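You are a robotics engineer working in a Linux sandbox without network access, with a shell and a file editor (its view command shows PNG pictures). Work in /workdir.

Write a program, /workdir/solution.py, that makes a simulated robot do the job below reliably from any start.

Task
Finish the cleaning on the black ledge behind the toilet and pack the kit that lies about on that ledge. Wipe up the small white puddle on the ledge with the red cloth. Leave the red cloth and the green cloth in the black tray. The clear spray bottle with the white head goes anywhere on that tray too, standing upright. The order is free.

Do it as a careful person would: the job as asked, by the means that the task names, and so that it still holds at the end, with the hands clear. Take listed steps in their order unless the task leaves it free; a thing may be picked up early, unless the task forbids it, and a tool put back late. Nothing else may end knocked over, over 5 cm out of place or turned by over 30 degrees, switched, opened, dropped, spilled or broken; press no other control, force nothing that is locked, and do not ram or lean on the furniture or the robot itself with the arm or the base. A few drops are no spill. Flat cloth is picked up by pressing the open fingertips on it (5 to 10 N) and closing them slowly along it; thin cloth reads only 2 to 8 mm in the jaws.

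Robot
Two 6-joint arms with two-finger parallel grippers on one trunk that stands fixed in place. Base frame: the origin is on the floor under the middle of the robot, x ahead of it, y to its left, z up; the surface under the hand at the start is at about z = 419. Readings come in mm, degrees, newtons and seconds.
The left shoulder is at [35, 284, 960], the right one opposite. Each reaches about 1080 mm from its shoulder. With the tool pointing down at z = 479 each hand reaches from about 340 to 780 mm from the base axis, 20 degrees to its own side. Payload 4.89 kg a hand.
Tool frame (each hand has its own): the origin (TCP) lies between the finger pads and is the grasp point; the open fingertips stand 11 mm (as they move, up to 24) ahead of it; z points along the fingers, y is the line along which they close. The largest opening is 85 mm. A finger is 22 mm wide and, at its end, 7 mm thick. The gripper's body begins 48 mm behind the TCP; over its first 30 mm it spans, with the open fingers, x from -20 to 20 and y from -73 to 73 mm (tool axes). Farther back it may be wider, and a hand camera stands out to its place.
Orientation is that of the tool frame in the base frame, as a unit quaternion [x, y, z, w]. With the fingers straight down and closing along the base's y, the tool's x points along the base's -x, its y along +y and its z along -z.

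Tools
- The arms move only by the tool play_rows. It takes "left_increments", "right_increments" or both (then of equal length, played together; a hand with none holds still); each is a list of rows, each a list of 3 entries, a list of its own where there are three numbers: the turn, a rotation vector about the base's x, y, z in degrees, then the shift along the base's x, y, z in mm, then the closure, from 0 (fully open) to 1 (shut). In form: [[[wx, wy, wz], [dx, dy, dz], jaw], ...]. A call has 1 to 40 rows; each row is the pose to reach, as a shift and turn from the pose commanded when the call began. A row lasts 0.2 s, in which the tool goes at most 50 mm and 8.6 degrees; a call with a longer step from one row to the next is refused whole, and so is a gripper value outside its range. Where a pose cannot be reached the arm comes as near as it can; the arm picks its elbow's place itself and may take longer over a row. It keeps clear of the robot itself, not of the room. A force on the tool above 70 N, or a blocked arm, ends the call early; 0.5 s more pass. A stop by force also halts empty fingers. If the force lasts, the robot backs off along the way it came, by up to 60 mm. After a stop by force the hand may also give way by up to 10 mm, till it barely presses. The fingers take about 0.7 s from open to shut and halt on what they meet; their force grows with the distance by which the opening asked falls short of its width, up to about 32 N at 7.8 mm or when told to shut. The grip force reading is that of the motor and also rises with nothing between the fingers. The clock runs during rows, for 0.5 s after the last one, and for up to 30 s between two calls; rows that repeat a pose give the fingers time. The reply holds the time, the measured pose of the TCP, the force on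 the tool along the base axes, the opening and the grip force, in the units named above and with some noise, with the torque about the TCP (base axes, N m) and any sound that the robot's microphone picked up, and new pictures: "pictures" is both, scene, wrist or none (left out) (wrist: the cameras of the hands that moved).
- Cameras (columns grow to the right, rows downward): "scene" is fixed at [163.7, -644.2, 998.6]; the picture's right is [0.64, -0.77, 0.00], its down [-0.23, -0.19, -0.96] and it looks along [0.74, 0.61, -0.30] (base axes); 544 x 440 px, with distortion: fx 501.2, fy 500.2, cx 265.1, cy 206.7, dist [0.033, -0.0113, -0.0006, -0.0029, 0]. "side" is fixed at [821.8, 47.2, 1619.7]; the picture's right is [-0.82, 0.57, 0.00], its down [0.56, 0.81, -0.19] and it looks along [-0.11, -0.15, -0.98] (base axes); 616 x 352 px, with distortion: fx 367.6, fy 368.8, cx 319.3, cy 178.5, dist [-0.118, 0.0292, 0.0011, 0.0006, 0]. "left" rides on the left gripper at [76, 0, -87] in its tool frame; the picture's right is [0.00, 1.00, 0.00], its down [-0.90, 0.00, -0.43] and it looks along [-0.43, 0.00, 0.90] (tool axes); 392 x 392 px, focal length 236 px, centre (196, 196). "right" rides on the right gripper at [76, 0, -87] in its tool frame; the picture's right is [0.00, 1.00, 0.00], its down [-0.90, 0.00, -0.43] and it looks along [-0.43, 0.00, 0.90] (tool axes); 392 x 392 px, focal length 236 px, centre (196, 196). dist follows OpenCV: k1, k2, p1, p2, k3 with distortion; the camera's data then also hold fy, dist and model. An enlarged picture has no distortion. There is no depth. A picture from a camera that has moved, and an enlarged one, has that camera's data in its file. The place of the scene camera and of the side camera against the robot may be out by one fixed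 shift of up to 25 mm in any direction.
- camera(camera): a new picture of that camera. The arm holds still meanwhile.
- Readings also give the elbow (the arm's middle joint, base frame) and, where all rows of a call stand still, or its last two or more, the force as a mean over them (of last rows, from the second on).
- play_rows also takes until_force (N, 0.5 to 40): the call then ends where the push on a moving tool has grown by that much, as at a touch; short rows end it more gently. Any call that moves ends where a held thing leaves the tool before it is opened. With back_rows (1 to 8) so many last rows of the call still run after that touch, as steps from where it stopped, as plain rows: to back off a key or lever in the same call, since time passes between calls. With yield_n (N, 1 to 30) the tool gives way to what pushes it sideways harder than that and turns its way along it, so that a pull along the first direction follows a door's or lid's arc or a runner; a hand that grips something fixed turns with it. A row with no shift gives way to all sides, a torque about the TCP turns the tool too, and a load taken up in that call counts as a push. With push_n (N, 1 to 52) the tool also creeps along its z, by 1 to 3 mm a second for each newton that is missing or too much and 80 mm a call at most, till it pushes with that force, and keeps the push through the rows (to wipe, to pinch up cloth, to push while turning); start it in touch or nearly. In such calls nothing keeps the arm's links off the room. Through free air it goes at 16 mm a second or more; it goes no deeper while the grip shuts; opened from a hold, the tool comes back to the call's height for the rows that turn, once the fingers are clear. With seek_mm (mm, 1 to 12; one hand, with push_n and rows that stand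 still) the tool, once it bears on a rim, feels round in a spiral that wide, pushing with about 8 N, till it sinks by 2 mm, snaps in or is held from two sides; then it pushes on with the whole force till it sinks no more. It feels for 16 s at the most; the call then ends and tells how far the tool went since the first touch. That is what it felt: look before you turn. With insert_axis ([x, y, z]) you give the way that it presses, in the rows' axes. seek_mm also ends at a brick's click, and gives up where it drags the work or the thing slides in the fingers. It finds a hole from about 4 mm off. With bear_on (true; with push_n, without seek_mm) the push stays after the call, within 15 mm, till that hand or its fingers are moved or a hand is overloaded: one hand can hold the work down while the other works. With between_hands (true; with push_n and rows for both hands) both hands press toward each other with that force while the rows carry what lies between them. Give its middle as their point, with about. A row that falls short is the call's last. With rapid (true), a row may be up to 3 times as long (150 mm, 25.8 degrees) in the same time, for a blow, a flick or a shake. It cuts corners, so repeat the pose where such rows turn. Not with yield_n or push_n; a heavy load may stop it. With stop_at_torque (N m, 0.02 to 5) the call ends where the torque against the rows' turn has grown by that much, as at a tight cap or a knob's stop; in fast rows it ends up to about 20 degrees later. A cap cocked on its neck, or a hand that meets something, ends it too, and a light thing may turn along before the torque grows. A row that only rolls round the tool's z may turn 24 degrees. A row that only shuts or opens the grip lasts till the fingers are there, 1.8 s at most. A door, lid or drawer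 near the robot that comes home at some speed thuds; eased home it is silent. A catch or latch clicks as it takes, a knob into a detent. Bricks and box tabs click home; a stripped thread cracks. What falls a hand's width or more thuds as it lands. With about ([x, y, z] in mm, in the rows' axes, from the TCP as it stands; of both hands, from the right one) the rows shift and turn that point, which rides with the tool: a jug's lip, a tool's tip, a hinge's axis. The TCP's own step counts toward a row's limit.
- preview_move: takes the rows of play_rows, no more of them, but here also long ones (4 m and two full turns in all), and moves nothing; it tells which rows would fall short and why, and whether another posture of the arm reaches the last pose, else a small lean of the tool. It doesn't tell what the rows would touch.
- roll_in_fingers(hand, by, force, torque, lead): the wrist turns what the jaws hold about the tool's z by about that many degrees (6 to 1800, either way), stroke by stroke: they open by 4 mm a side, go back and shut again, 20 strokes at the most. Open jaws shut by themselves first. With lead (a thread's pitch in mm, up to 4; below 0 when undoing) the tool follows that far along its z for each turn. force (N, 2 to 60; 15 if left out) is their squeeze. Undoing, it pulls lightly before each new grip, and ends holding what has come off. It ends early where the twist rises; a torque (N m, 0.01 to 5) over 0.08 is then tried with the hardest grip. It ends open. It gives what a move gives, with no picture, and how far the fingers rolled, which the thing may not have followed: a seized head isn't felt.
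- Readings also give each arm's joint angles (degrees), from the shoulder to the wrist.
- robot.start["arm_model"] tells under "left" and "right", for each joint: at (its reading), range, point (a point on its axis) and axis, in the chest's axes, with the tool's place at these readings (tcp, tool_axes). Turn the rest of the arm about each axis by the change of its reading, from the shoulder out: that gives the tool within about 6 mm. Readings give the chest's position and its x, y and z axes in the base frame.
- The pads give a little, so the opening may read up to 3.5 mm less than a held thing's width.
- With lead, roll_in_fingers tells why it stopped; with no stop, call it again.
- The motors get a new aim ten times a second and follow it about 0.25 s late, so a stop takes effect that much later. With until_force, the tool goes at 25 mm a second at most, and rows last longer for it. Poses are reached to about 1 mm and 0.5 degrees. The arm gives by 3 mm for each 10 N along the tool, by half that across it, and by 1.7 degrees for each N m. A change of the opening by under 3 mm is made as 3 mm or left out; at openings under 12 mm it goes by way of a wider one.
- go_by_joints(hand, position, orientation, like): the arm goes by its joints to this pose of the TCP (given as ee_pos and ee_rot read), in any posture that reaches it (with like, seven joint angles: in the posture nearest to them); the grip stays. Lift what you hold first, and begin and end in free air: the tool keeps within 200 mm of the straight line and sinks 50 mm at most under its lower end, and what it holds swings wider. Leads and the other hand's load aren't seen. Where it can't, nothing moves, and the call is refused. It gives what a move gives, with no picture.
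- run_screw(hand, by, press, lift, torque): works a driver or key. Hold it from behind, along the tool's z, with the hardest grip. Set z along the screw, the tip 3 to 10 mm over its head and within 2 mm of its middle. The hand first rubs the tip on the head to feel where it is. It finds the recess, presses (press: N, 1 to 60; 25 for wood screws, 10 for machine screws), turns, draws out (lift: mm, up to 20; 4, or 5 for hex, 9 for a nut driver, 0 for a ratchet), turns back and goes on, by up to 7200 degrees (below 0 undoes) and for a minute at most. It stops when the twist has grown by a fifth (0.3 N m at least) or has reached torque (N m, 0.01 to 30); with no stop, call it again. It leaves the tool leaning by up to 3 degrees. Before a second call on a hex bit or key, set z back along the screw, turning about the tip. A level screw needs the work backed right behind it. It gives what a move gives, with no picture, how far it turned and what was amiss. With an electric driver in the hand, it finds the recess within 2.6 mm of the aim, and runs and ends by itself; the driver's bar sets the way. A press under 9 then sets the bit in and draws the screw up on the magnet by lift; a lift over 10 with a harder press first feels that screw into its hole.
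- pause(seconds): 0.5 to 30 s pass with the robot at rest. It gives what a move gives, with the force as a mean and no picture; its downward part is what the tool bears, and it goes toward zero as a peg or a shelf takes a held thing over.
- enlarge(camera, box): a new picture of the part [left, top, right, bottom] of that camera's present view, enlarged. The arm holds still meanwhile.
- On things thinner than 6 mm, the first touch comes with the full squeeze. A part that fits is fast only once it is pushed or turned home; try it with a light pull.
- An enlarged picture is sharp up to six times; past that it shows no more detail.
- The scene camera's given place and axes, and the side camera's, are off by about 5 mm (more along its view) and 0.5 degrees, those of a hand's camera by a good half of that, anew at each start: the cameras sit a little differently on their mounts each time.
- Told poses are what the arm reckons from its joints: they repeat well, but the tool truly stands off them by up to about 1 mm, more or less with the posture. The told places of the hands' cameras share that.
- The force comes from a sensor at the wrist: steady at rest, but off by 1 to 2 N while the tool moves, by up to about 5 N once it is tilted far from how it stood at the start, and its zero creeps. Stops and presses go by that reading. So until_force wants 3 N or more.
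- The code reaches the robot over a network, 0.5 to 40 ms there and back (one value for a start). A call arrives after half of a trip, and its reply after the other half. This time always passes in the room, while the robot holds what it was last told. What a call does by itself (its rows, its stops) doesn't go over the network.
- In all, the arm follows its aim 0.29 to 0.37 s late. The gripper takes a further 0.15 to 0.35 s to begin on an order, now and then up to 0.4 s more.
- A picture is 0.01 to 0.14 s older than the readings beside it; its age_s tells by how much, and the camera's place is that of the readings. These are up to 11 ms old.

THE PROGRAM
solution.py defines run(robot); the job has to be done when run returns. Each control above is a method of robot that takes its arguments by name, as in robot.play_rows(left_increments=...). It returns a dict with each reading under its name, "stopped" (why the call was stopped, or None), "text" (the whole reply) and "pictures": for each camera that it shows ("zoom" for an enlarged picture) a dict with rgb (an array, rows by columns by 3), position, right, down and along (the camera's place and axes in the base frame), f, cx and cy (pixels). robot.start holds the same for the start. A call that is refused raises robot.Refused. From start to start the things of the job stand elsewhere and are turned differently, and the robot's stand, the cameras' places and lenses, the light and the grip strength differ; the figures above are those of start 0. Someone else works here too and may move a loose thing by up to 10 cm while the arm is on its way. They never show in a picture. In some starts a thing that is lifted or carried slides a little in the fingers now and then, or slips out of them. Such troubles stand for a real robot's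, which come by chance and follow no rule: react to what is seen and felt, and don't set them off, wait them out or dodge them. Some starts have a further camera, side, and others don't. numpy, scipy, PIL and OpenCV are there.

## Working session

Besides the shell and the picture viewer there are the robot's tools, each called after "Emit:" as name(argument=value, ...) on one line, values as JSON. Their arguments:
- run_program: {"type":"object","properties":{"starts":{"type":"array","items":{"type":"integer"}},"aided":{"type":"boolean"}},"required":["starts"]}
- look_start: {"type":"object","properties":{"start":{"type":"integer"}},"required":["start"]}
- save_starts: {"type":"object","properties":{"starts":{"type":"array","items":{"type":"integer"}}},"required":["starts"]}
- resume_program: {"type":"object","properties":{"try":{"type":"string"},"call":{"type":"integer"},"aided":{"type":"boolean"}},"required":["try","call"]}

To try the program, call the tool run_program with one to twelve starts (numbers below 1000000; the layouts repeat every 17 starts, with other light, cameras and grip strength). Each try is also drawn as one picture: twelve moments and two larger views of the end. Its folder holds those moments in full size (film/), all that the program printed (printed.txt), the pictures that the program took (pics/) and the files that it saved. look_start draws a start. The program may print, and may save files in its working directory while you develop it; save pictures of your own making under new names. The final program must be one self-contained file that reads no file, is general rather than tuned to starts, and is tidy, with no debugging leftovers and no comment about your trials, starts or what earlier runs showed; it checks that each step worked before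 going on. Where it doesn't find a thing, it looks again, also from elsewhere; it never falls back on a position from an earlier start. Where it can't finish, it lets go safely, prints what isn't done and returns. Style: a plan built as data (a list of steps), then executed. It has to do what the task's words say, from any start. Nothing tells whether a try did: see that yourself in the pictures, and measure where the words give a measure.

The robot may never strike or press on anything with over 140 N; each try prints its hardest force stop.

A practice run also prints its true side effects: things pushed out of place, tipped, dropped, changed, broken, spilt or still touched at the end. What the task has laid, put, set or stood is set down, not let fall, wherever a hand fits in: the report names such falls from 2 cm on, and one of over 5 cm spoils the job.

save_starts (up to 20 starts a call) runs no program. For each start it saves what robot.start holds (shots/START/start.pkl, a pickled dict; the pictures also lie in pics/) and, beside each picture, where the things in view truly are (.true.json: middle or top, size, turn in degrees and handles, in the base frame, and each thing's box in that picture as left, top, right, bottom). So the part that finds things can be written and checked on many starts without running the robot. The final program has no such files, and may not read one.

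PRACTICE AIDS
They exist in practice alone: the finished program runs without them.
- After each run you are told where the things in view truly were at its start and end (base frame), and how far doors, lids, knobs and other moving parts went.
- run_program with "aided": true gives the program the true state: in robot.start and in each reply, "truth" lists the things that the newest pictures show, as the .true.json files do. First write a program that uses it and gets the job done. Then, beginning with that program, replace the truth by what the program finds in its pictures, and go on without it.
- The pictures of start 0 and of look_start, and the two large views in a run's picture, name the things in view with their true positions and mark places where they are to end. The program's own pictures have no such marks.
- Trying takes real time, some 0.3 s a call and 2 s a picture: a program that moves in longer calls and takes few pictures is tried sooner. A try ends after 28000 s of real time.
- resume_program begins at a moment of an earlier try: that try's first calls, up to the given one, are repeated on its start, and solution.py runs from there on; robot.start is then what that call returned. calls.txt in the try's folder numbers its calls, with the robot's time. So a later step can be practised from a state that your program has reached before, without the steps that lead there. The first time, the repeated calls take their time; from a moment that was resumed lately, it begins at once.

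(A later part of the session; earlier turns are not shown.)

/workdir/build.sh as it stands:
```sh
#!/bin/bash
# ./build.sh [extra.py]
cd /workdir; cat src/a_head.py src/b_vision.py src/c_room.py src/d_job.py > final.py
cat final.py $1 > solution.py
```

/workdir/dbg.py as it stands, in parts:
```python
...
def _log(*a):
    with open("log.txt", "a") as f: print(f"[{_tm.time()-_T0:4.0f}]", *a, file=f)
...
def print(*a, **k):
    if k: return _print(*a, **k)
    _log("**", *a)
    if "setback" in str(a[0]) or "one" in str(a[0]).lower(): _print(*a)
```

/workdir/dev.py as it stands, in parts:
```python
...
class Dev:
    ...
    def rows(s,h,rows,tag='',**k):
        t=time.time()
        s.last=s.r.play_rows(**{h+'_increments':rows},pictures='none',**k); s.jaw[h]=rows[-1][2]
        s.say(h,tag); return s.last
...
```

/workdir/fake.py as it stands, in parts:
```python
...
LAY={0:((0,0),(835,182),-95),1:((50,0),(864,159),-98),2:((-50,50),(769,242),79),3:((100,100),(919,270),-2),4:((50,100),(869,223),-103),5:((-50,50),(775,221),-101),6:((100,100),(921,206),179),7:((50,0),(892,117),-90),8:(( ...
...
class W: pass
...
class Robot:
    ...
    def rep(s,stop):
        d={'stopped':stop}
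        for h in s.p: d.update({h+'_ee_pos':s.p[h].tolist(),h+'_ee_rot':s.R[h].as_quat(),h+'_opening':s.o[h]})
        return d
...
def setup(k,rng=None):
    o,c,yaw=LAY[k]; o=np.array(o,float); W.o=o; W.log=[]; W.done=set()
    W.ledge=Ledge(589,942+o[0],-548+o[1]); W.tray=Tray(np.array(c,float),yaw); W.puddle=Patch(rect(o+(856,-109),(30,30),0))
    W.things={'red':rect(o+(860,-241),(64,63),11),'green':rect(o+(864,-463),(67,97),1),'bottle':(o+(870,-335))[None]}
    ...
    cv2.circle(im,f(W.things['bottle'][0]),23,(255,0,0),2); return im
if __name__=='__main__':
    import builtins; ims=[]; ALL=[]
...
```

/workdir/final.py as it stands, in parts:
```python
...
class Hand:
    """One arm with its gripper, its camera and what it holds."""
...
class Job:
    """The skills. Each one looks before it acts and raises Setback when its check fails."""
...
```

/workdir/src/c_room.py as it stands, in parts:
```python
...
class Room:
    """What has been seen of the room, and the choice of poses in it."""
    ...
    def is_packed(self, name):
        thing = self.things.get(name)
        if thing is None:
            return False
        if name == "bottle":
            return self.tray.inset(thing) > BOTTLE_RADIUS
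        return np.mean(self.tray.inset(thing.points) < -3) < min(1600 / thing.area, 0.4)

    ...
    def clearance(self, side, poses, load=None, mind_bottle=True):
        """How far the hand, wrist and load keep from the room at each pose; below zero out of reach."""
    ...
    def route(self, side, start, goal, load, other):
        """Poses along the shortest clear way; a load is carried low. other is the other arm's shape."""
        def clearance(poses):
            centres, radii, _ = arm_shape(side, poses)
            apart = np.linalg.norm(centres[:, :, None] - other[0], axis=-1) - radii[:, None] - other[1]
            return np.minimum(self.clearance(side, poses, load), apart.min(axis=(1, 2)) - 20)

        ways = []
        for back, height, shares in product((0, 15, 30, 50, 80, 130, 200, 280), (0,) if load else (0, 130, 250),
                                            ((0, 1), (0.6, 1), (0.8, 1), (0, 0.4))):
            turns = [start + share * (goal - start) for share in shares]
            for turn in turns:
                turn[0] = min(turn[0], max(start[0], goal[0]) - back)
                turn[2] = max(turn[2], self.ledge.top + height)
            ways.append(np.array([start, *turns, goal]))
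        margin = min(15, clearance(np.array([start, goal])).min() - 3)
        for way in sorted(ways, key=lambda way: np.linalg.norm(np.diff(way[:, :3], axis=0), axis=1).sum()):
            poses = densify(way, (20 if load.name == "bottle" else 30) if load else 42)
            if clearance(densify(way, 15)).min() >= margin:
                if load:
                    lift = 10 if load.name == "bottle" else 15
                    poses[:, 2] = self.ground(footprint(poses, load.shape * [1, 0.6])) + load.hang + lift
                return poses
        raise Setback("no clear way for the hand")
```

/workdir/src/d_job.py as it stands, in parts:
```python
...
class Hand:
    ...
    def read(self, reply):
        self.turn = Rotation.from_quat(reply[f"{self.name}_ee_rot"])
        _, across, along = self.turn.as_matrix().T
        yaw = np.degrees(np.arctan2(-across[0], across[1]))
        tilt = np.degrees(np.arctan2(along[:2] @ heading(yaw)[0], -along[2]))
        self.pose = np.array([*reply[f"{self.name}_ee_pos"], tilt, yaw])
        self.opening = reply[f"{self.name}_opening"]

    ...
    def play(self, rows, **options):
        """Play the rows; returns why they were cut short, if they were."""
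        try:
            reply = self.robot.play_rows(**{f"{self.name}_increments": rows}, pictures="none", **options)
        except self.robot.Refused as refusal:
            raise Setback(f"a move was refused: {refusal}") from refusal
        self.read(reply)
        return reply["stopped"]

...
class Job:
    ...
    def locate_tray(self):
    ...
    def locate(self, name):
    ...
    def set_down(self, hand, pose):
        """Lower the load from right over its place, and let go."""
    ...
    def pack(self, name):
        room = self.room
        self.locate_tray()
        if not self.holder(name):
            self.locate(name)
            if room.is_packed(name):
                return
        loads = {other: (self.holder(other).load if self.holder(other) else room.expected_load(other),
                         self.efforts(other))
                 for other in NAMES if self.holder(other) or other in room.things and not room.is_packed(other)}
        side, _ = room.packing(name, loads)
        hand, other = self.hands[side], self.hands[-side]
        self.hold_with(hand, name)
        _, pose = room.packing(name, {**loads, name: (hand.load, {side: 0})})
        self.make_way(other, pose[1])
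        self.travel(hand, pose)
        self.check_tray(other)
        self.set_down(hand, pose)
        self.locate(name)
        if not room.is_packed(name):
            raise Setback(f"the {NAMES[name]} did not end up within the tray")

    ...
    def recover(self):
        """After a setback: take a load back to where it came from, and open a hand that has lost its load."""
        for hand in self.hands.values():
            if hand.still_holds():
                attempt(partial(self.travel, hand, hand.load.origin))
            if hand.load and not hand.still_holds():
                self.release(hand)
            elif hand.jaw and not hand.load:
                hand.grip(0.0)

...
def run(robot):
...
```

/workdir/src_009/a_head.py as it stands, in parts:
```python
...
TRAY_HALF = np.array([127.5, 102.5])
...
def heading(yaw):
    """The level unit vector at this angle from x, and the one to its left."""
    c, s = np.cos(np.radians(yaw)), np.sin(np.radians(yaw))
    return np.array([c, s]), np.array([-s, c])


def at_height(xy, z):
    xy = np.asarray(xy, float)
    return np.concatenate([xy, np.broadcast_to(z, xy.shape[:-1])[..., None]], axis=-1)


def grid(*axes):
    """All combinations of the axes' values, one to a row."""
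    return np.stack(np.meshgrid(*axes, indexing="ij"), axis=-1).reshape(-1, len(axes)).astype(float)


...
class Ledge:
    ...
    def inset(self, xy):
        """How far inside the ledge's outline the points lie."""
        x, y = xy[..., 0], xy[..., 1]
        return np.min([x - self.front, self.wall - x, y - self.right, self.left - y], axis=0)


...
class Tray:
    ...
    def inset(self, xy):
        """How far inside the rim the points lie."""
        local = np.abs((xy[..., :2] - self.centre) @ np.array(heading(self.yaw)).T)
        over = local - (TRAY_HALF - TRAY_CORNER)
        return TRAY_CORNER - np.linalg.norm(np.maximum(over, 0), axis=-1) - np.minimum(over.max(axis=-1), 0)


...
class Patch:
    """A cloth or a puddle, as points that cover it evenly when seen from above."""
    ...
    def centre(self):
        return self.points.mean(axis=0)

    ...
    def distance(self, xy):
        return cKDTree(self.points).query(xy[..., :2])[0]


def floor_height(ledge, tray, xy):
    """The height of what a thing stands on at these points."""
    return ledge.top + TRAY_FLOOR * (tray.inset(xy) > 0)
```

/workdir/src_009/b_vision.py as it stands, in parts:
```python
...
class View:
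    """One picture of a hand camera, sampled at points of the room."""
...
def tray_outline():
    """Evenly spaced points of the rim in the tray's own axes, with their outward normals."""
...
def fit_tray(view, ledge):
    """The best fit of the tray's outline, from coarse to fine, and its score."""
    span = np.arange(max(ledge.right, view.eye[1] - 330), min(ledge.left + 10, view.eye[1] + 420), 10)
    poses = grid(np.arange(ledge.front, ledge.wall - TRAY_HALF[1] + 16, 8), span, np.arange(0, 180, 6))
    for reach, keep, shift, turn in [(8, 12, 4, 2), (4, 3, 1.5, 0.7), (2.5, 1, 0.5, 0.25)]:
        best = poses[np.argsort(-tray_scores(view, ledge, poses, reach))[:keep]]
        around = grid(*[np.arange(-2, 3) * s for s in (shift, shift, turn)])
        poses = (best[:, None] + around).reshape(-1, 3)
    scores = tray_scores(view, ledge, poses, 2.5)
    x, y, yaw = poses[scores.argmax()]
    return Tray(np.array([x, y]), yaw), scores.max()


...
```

```bash
cd /workdir; nproc; cat > fuzz.py <<'E'
# offline logic test: stand-in robot with things moved / dropped at random moments
import sys,traceback,builtins,collections
exec(open('fake.py').read().split("if __name__")[0])
def seen(v,P): return abs(P.mean(0)[1]-v.eye[1])<240
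def fit_tray(v,l): return (W.tray,40 if abs(W.tray.centre[1]-v.eye[1])<130 else 20) if abs(W.tray.centre[1]-v.eye[1])<420 else (Tray(np.array([800.,-400]),0),10)
def tray_scores(v,l,poses,r): return np.where(np.linalg.norm(poses[:,:2]-W.tray.centre,axis=1)<15,20,5)
def find_cloth(v,l,n,h): return (Patch(W.things[n]),True) if n in W.things and seen(v,W.things[n]) else (None,False)
def find_bottle(v,l,t,near=None):
    B=W.things.get('bottle')
    return at_height(B[0],floor_height(l,t,B[0])) if B is not None and seen(v[0],B) else None
def liquid_left(v,l,p): return 0 if seen(v,p.points) and W.rng.random()<0.85 else 500
def free(n,P):
    if n=='tray':
        T=Tray(P,W.tray.yaw); rim=P+tray_outline()[0]@np.array(heading(T.yaw))
        return rim[:,0].max()<W.ledge.wall+3 and W.ledge.inset(P)>15 and all(T.inset(Q).max()<0 or W.tray.inset(Q.mean(0))>0 for Q in [*W.things.values(),W.puddle.points]) 
    if W.ledge.inset(P.mean(0))<(25 if n=='bottle' else 40) or P[:,0].max()>W.ledge.wall-(30 if n=='bottle' else 0): return False
    r=25*(n=='bottle')
    if W.tray.inset(P).max()>-r: return False
    return all(Patch(Q).distance(P).min()>r+25*(m=='bottle')+2 for m,Q in [*W.things.items(),('p',W.puddle.points)] if m!=n)
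class R2(Robot):
    def play_rows(s,**k):
        s.n=getattr(s,'n',0)+1; rng=W.rng
        if s.n>1500: raise RuntimeError('endless')
        h=[a for a in k if 'incr' in a][0].split('_')[0]; rows=k[h+'_increments']
        if s.n>=W.move_at:
            n=rng.choice(['tray',*W.things])
            for _ in range(60):
                d=rng.uniform(-100,100,2)
                if not 30<np.linalg.norm(d)<100: continue
                if free(n,(W.tray.centre if n=='tray' else W.things[n])+d):
                    if n=='tray':
                        for m,Q in W.things.items():
                            if W.tray.inset(Q.mean(0))>0: W.things[m]=Q+d
                        W.tray=Tray(W.tray.centre+d,W.tray.yaw)
                    else: W.things[n]=W.things[n]+d
                    W.log.append(f'MOVED {n} {d}'); W.move_at=1e9; break
        if h in s.held and rows[-1][2]==1 and np.abs(rows[-1][1]).max()>20 and rng.random()<W.slip:
            k[h+'_increments']=rows[:rng.integers(1,len(rows)+1)]; Robot.play_rows(s,**k)
            a=s.R[h].as_matrix()[:,1]; M=np.array(heading(np.degrees(np.arctan2(-a[0],a[1])))); n,P=s.held.pop(h); W.things[n]=s.p[h][:2]+P@M; s.o[h]=0; s.lost=h
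            W.log.append(f'SLIP {n} {W.things[n].mean(0)-W.o}'); W.slip=0
            return s.rep('slipped')
        if rows[-1][2]==1 and h not in s.held and (getattr(s,'lost',0)==h or min(Patch(Q).distance(s.p[h]) for Q in W.things.values())>15):
            s.lost=h; s.o[h]=0; s.p[h]=s.p[h]+rows[-1][1]; s.R[h]=Rotation.from_rotvec(rows[-1][0],degrees=True)*s.R[h]; return s.rep(None)
        if rows[-1][2]<1 and getattr(s,'lost',0)==h: s.lost=0; s.o[h]=85
        return Robot.play_rows(s,**k)
stat=collections.Counter()
for seed in range(int(sys.argv[1]),int(sys.argv[2])):
    W.rng=np.random.default_rng(seed); k=W.rng.choice(list(LAY)); setup(k); W.move_at=W.rng.integers(5,80); W.slip=0.12*(seed%2)
    r=R2(); out=[]; print=lambda s:out.append(s.strip()) if 'setback' in s or 'DONE' in s else 0
    try: run(r)
    except Exception: out.append('CRASH '+traceback.format_exc()[-400:])
    T=W.things; ok=len(T)==3 and all(np.mean(W.tray.inset(T[n])>0)>.8 for n in T); said=not any('DONE' in o or 'CRASH' in o for o in out)
    stat[ok,said]+=1
    if not(ok and said) or len(out)>2: builtins.print(seed,'lay',k,ok,[l for l in W.log if l[0] in 'MS'],list(collections.Counter(o.replace('setback: ','') for o in out).items()),flush=True)
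builtins.print(stat)
E
export OMP_NUM_THREADS=1; for i in 0 1 2 3; do timeout 550 python3 fuzz.py $((i*45)) $((i*45+45)) > /tmp/fz$i.txt 2>&1 & done; wait; cat /tmp/fz?.txt | cut -c1-420
```

```text
2
Counter({(True, True): 45})
55 lay 16 True ['SLIP red [ 847. -140.]', 'MOVED green [ -7. -35.]'] [('some of the puddle is left', 2), ('the red cloth slipped out of the fingers', 1)]
Counter({(True, True): 45})
99 lay 16 False ['MOVED tray [-10.  78.]', 'SLIP bottle [882. 120.]'] [('no clear way for the hand', 5), ('NOT DONE: lay the red cloth in the tray', 1)]
123 lay 0 True ['SLIP red [ 859. -243.]', 'MOVED tray [-48.  38.]'] [('the red cloth slipped out of the fingers', 1), ('some of the puddle is left', 1), ('the tray is no longer where it was', 1)]
Counter({(True, True): 44, (False, False): 1})
141 lay 6 False ['SLIP red [ 860. -165.]', 'MOVED tray [-22.  88.]'] [('the red cloth slipped out of the fingers', 1), ('no clear way for the hand', 5), ('NOT DONE: lay the red cloth in the tray', 1)]
159 lay 15 True ['SLIP red [ 859. -169.]', 'MOVED tray [-53. -53.]'] [('some of the puddle is left', 3), ('the red cloth slipped out of the fingers', 1)]
Counter({(True, True): 44, (False, False): 1})
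```

```bash
cd /workdir; cat > /tmp/one.py <<'E'
import sys
src=open('fuzz.py').read().replace("stat=collections.Counter()","""stat=collections.Counter()
_r=Room.route
def route(s,side,a,b,l,o):
    try: return _r(s,side,a,b,l,o)
    except Setback:
        builtins.print('ROUTE',side,a,b,l and l.name,'other',o[0][0],[f.name for f in traceback.extract_stack()[-5:-1]],s.clearance(side,np.array([a,b]),l),s.things.get('bottle'),s.ledge); raise
Room.route=route""")
exec(src+"\nbuiltins.print(W.log)")
E
python3 /tmp/one.py 99 100 | cut -c1-700 | tail -4; python3 /tmp/one.py 141 142 | cut -c1-700 | tail -4
```

```text
ROUTE 1 [937. 188. 690.  25.  16.] [914. 388. 638.  25.   8.] red other [672. -79. 855.] ['carry_out', 'attempt', 'pack', 'travel'] [ 1. 15.] [982. 270. 593.] Ledge(top=589, wall=np.float64(1042.0), right=np.float64(-398.0))
99 lay 16 False ['MOVED tray [-10.  78.]', 'SLIP bottle [882. 120.]'] [('no clear way for the hand', 5), ('NOT DONE: lay the red cloth in the tray', 1)]
Counter({(False, False): 1})
['r-take red [ 845. -235.] y-0 t30', 'wipe x-24 y-52..41 yaw24', 'r-put [ 833. -132.] y-0 t30', 'l-take red [ 833. -134.] y8 t30', 'MOVED tray [-10.  78.]', 'l-put [836.  64.] y8 t25', 'r-take bottle [ 870. -335.] y0 t60', 'r-put [ 827. -140.] y0 t60', 'l-take bottle [ 827. -140.] y-0 t60', 'SLIP bottle [882. 120.]', 'r-take green [ 857. -464.] y-0 t25', 'r-put [ 841. -140.] y-0 t30', 'l-take green [ 833. -140.] y-0 t30', 'l-put [765. 151.] y-0 t25', 'l-take red [837.  38.] y16 t25', 'l-put [837.  38.] y16 t25', 'l-take red [837.  38.] y16 t25', 'l-put [837.  38.] y16 t25', 'l-take red [837.  30.] y16 t25', 'l-put [837.  30.] y16 t25', 'l-take red [845.  30.] y16 t25', 'l-put [845.  30.] y16
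ROUTE 1 [958. 159. 675.  30.  24.] [936. 334. 637.  25.   0.] red other [672. -79. 855.] ['carry_out', 'attempt', 'pack', 'travel'] [ 4. 14.] [978. 233. 593.] Ledge(top=589, wall=np.float64(1042.0), right=np.float64(-448.0))
141 lay 6 False ['SLIP red [ 860. -165.]', 'MOVED tray [-22.  88.]'] [('the red cloth slipped out of the fingers', 1), ('no clear way for the hand', 5), ('NOT DONE: lay the red cloth in the tray', 1)]
Counter({(False, False): 1})
['r-take red [ 845. -235.] y-0 t30', 'SLIP red [ 860. -165.]', 'r-take red [ 839. -171.] y24 t25', 'wipe x-12 y-52..49 yaw16', 'r-put [ 839. -171.] y24 t25', 'l-take red [ 830. -157.] y0 t30', 'MOVED tray [-22.  88.]', 'l-put [840.  73.] y0 t25', 'r-take bottle [ 870. -335.] y0 t60', 'r-put [827. -90.] y0 t60', 'l-take bottle [827. -90.] y-0 t60', 'l-put [878. 133.] y-0 t60', 'r-take green [ 857. -464.] y-0 t25', 'r-put [ 841. -100.] y-0 t30', 'l-take green [ 833. -100.] y-0 t30', 'l-put [735. 185.] y-0 t25', 'l-take red [858.  59.] y24 t30', 'l-put [858.  59.] y24 t30', 'l-take red [858.  59.] y24 t30', 'l-put [858.  59.] y24 t30', 'l-take red [858.  59.] y24 t30', 'l-put [858.  59.] y24 t3
```

```bash
cd /workdir; python3 - <<'E'
def edit(p,pairs):
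    s=open(p).read()
    for a,b in pairs:
        assert s.count(a)==1,(s.count(a),a); s=s.replace(a,b)
    open(p,'w').write(s)
edit('src/c_room.py',[('''        for back, height, shares in product((0, 15, 30, 50, 80, 130, 200, 280), (0,) if load else (0, 130, 250),
                                            ((0, 1), (0.6, 1), (0.8, 1), (0, 0.4))):
            turns = [start + share * (goal - start) for share in shares]
            for turn in turns:
                turn[0] = min(turn[0], max(start[0], goal[0]) - back)
''','''        for back, height, shares, slant in product((0, 15, 30, 50, 80, 130, 200, 280), (0,) if load else (0, 130, 250),
                                                   ((0, 1), (0.6, 1), (0.8, 1), (0, 0.4)), (0, 1)):
            turns = [start + share * (goal - start) for share in shares]
            for turn in turns:
                turn[:2] -= max(turn[0] - max(start[0], goal[0]) + back, 0) * heading(slant * turn[4])[0]
''')])
edit('src/b_vision.py',[('''    span = np.arange(max(ledge.right, view.eye[1] - 330), min(ledge.left + 10, view.eye[1] + 420), 10)
    poses = grid(np.arange(ledge.front, ledge.wall - TRAY_HALF[1] + 16, 8), span, np.arange(0, 180, 6))
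''','''    poses = grid(np.arange(ledge.front, ledge.wall - TRAY_HALF[1] + 16, 8), np.arange(ledge.right, ledge.left + 10, 10),
                 np.arange(0, 180, 6))
''')])
edit('src/d_job.py',[('''        self.set_down(hand, pose)
        self.locate(name)
        if not room.is_packed(name):''','''        self.set_down(hand, pose)
        self.locate_tray()
        self.locate(name)
        if not room.is_packed(name):''')])
E
sed -i 's/<420 else/<480 else/' fuzz.py
cat > t11.py <<'E'
# refit the tray in all logged pictures
import glob,pickle,re,sys,time
exec(''.join(open(f'src/{n}.py').read() for n in('a_head','b_vision')))
np.set_printoptions(precision=0,suppress=True)
for r in sorted(sum([glob.glob(f'runs/{a}*') for a in sys.argv[1:]],[])):
    L=Ledge(*map(float,re.search(r'Ledge\((.*)\)',open(r+'/log.txt').read())[1].split())); out=[]; T=None
    for f in sorted(glob.glob(r+'/p*_tray.pkl'))[:9]:
        v=View(pickle.load(open(f,'rb'))[0]); t,s=fit_tray(v,L); T=T or t
        st=tray_scores(v,L,grid(*T.centre[:,None]+[-8,0,8],[T.yaw]),4).max()
        out.append(f"{'G' if 'check' in f else 'o'}{np.linalg.norm(t.centre-T.centre):.0f}:{s:.0f}"+(f'/{st:.0f}' if 'check' in f else ''))
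    print(r,' '.join(out))
E
python3 t11.py 008 009; Q=1 python3 fake.py; python3 fuzz.py 99 100; python3 fuzz.py 141 142
```

```text
runs/008_start34 o0:43 o0:42 G204:16/18 o1:43 G14:18/20 o1:43 G10:16/18 o1:39
runs/008_start37 o0:52 o0:52 G8:35/41 o0:52 G8:31/34 o1:47 G7:31/36 o0:44
runs/008_start47 o0:34 o1:34 G2:29/30 o0:34 G3:29/30 o1:34 G2:28/30 o0:35
runs/008_start52 o0:31 o1:30 G6:22/23 o0:30 G10:25/28 o1:31 G5:21/22 o0:31
runs/009_start36 o0:30 o0:31 G8:19/22 o0:31 G2:16/17 o0:31 G2:16/18 o0:30 o4:22
runs/009_start38 o0:32 o2:31 G3:23/23 o2:31 G2:23/24 o2:31 G8:25/29 o1:27
runs/009_start39 o0:35 o1:34 G1:25/29 o0:35 G1:24/28 o1:35 G0:24/28 o1:34
runs/009_start40 o0:45 o1:44 G3:34/40 o0:42 G3:25/27 o1:40 G5:27/31 o0:42
runs/009_start41 o0:51 o2:47 G8:20/25 o2:49 G4:15/19 o1:43 G453:13/13 o1:43 o2:45
runs/009_start42 o0:31 o12:30 G4:20/14 o0:30 G8:23/19 o7:30 G4:23/18 o2:28
runs/009_start43 o0:38 o1:38 G8:28/29 o1:39 G7:26/28 o0:38 G6:25/27 o0:38
runs/009_start44 o0:36 o2:30 G9:31/29 o0:33 G4:24/22 o1:31 G6:24/22 o1:33
runs/009_start45 o0:37 o1:36 G4:28/28 o0:34 G3:26/28 o0:33 G5:23/24 o0:32
runs/009_start46 o0:35 o1:35 G3:28/29 o1:36 G4:28/27 o1:36 G3:28/27 o3:32
runs/009_start48 o0:33 o2:33 G5:27/26 o2:35 G2:25/29 o2:35 G9:27/27 o2:34
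runs/009_start50 o0:37 o0:37 G5:21/18 o1:37 G5:18/18 o0:37 G5:20/19 o0:37 o0:37
mean/max outside red, green, overlap, 10*extra puts [0.3, 0.8, 23.3, 11.9] [ 3.  4. 43. 30.]
Counter({(True, True): 1})
Counter({(True, True): 1})
```

```bash
cd /workdir; cat > inj.py <<'E'

# ---- development only: my own stand-in faults, to exercise the recovery code
import os as _os, re as _re
_N = int(_re.search(r"start(\d+)", _os.getcwd())[1])
_F = {53: {"leftwipe"}, 58: {"drop green"}, 67: {"drop red", "tray bottle"}, 54: {"tray green", "drop bottle"},
      55: {"tray red", "shift green"}, 56: {"shift bottle", "drop green"}}.get(_N, set())
_p0 = Hand.play
def _p1(self, rows, **o):
    key = self.load and "drop " + self.load.name
    if key in _F and len(rows) > 6 and _sys._getframe(2).f_code.co_name == "travel":
        _F.remove(key); _log("** INJECT", key)
        _p0(self, rows[:len(rows) // 2], **o)
        _p0(self, [[[0, 0, 0], [0, 0, 0], 0.0 if "bottle" in key else 0.6]] * 5)
        if "bottle" in key:
            self.still_holds = lambda: False
            def _again(job, hand, _r=Job.release):
                hand.__dict__.pop("still_holds", None); Job.release = _r; return _r(job, hand)
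            Job.release = _again
            self.opening = 0
            return "dropped"
        _p0(self, [[[0, 0, 0], [0, 0, 0], 1.0]] * 2)
        return "dropped"
    return _p0(self, rows, **o)
Hand.play = _p1
_h0 = Job.hold_with
def _h1(self, hand, name):
    if "shift " + name in _F:
        _F.remove("shift " + name); _log("** INJECT shift", name)
        t = self.room.things[name]
        self.room.things[name] = t + [-15, 45, 0] if name == "bottle" else Patch(t.points + [0, 45])
    _h0(self, hand, name)
    if "tray " + name in _F and _sys._getframe(1).f_code.co_name == "pack":
        _F.remove("tray " + name); _log("** INJECT tray", name)
        self.room.tray = Tray(self.room.tray.centre + [-10, -40], self.room.tray.yaw + 5)
Job.hold_with = _h1
if "leftwipe" in _F:
    _w0 = Room.wiping
    Room.wiping = lambda self, side: (_w0(self, side)[0], _w0(self, side)[1] + 50 * (side < 0))
E
cat dbg.py inj.py > dbg2.py; ./build.sh dbg2.py; python3 -c "import ast;ast.parse(open('solution.py').read())"; awk 'length>120' final.py
```

```text
        strokes = [shifted(ends[end], x=x * WIPE_SHIFT) for x, end in ((0, 1), (1, 1), (1, 0), (-1, 0), (-1, 1), (0, 0))]
```

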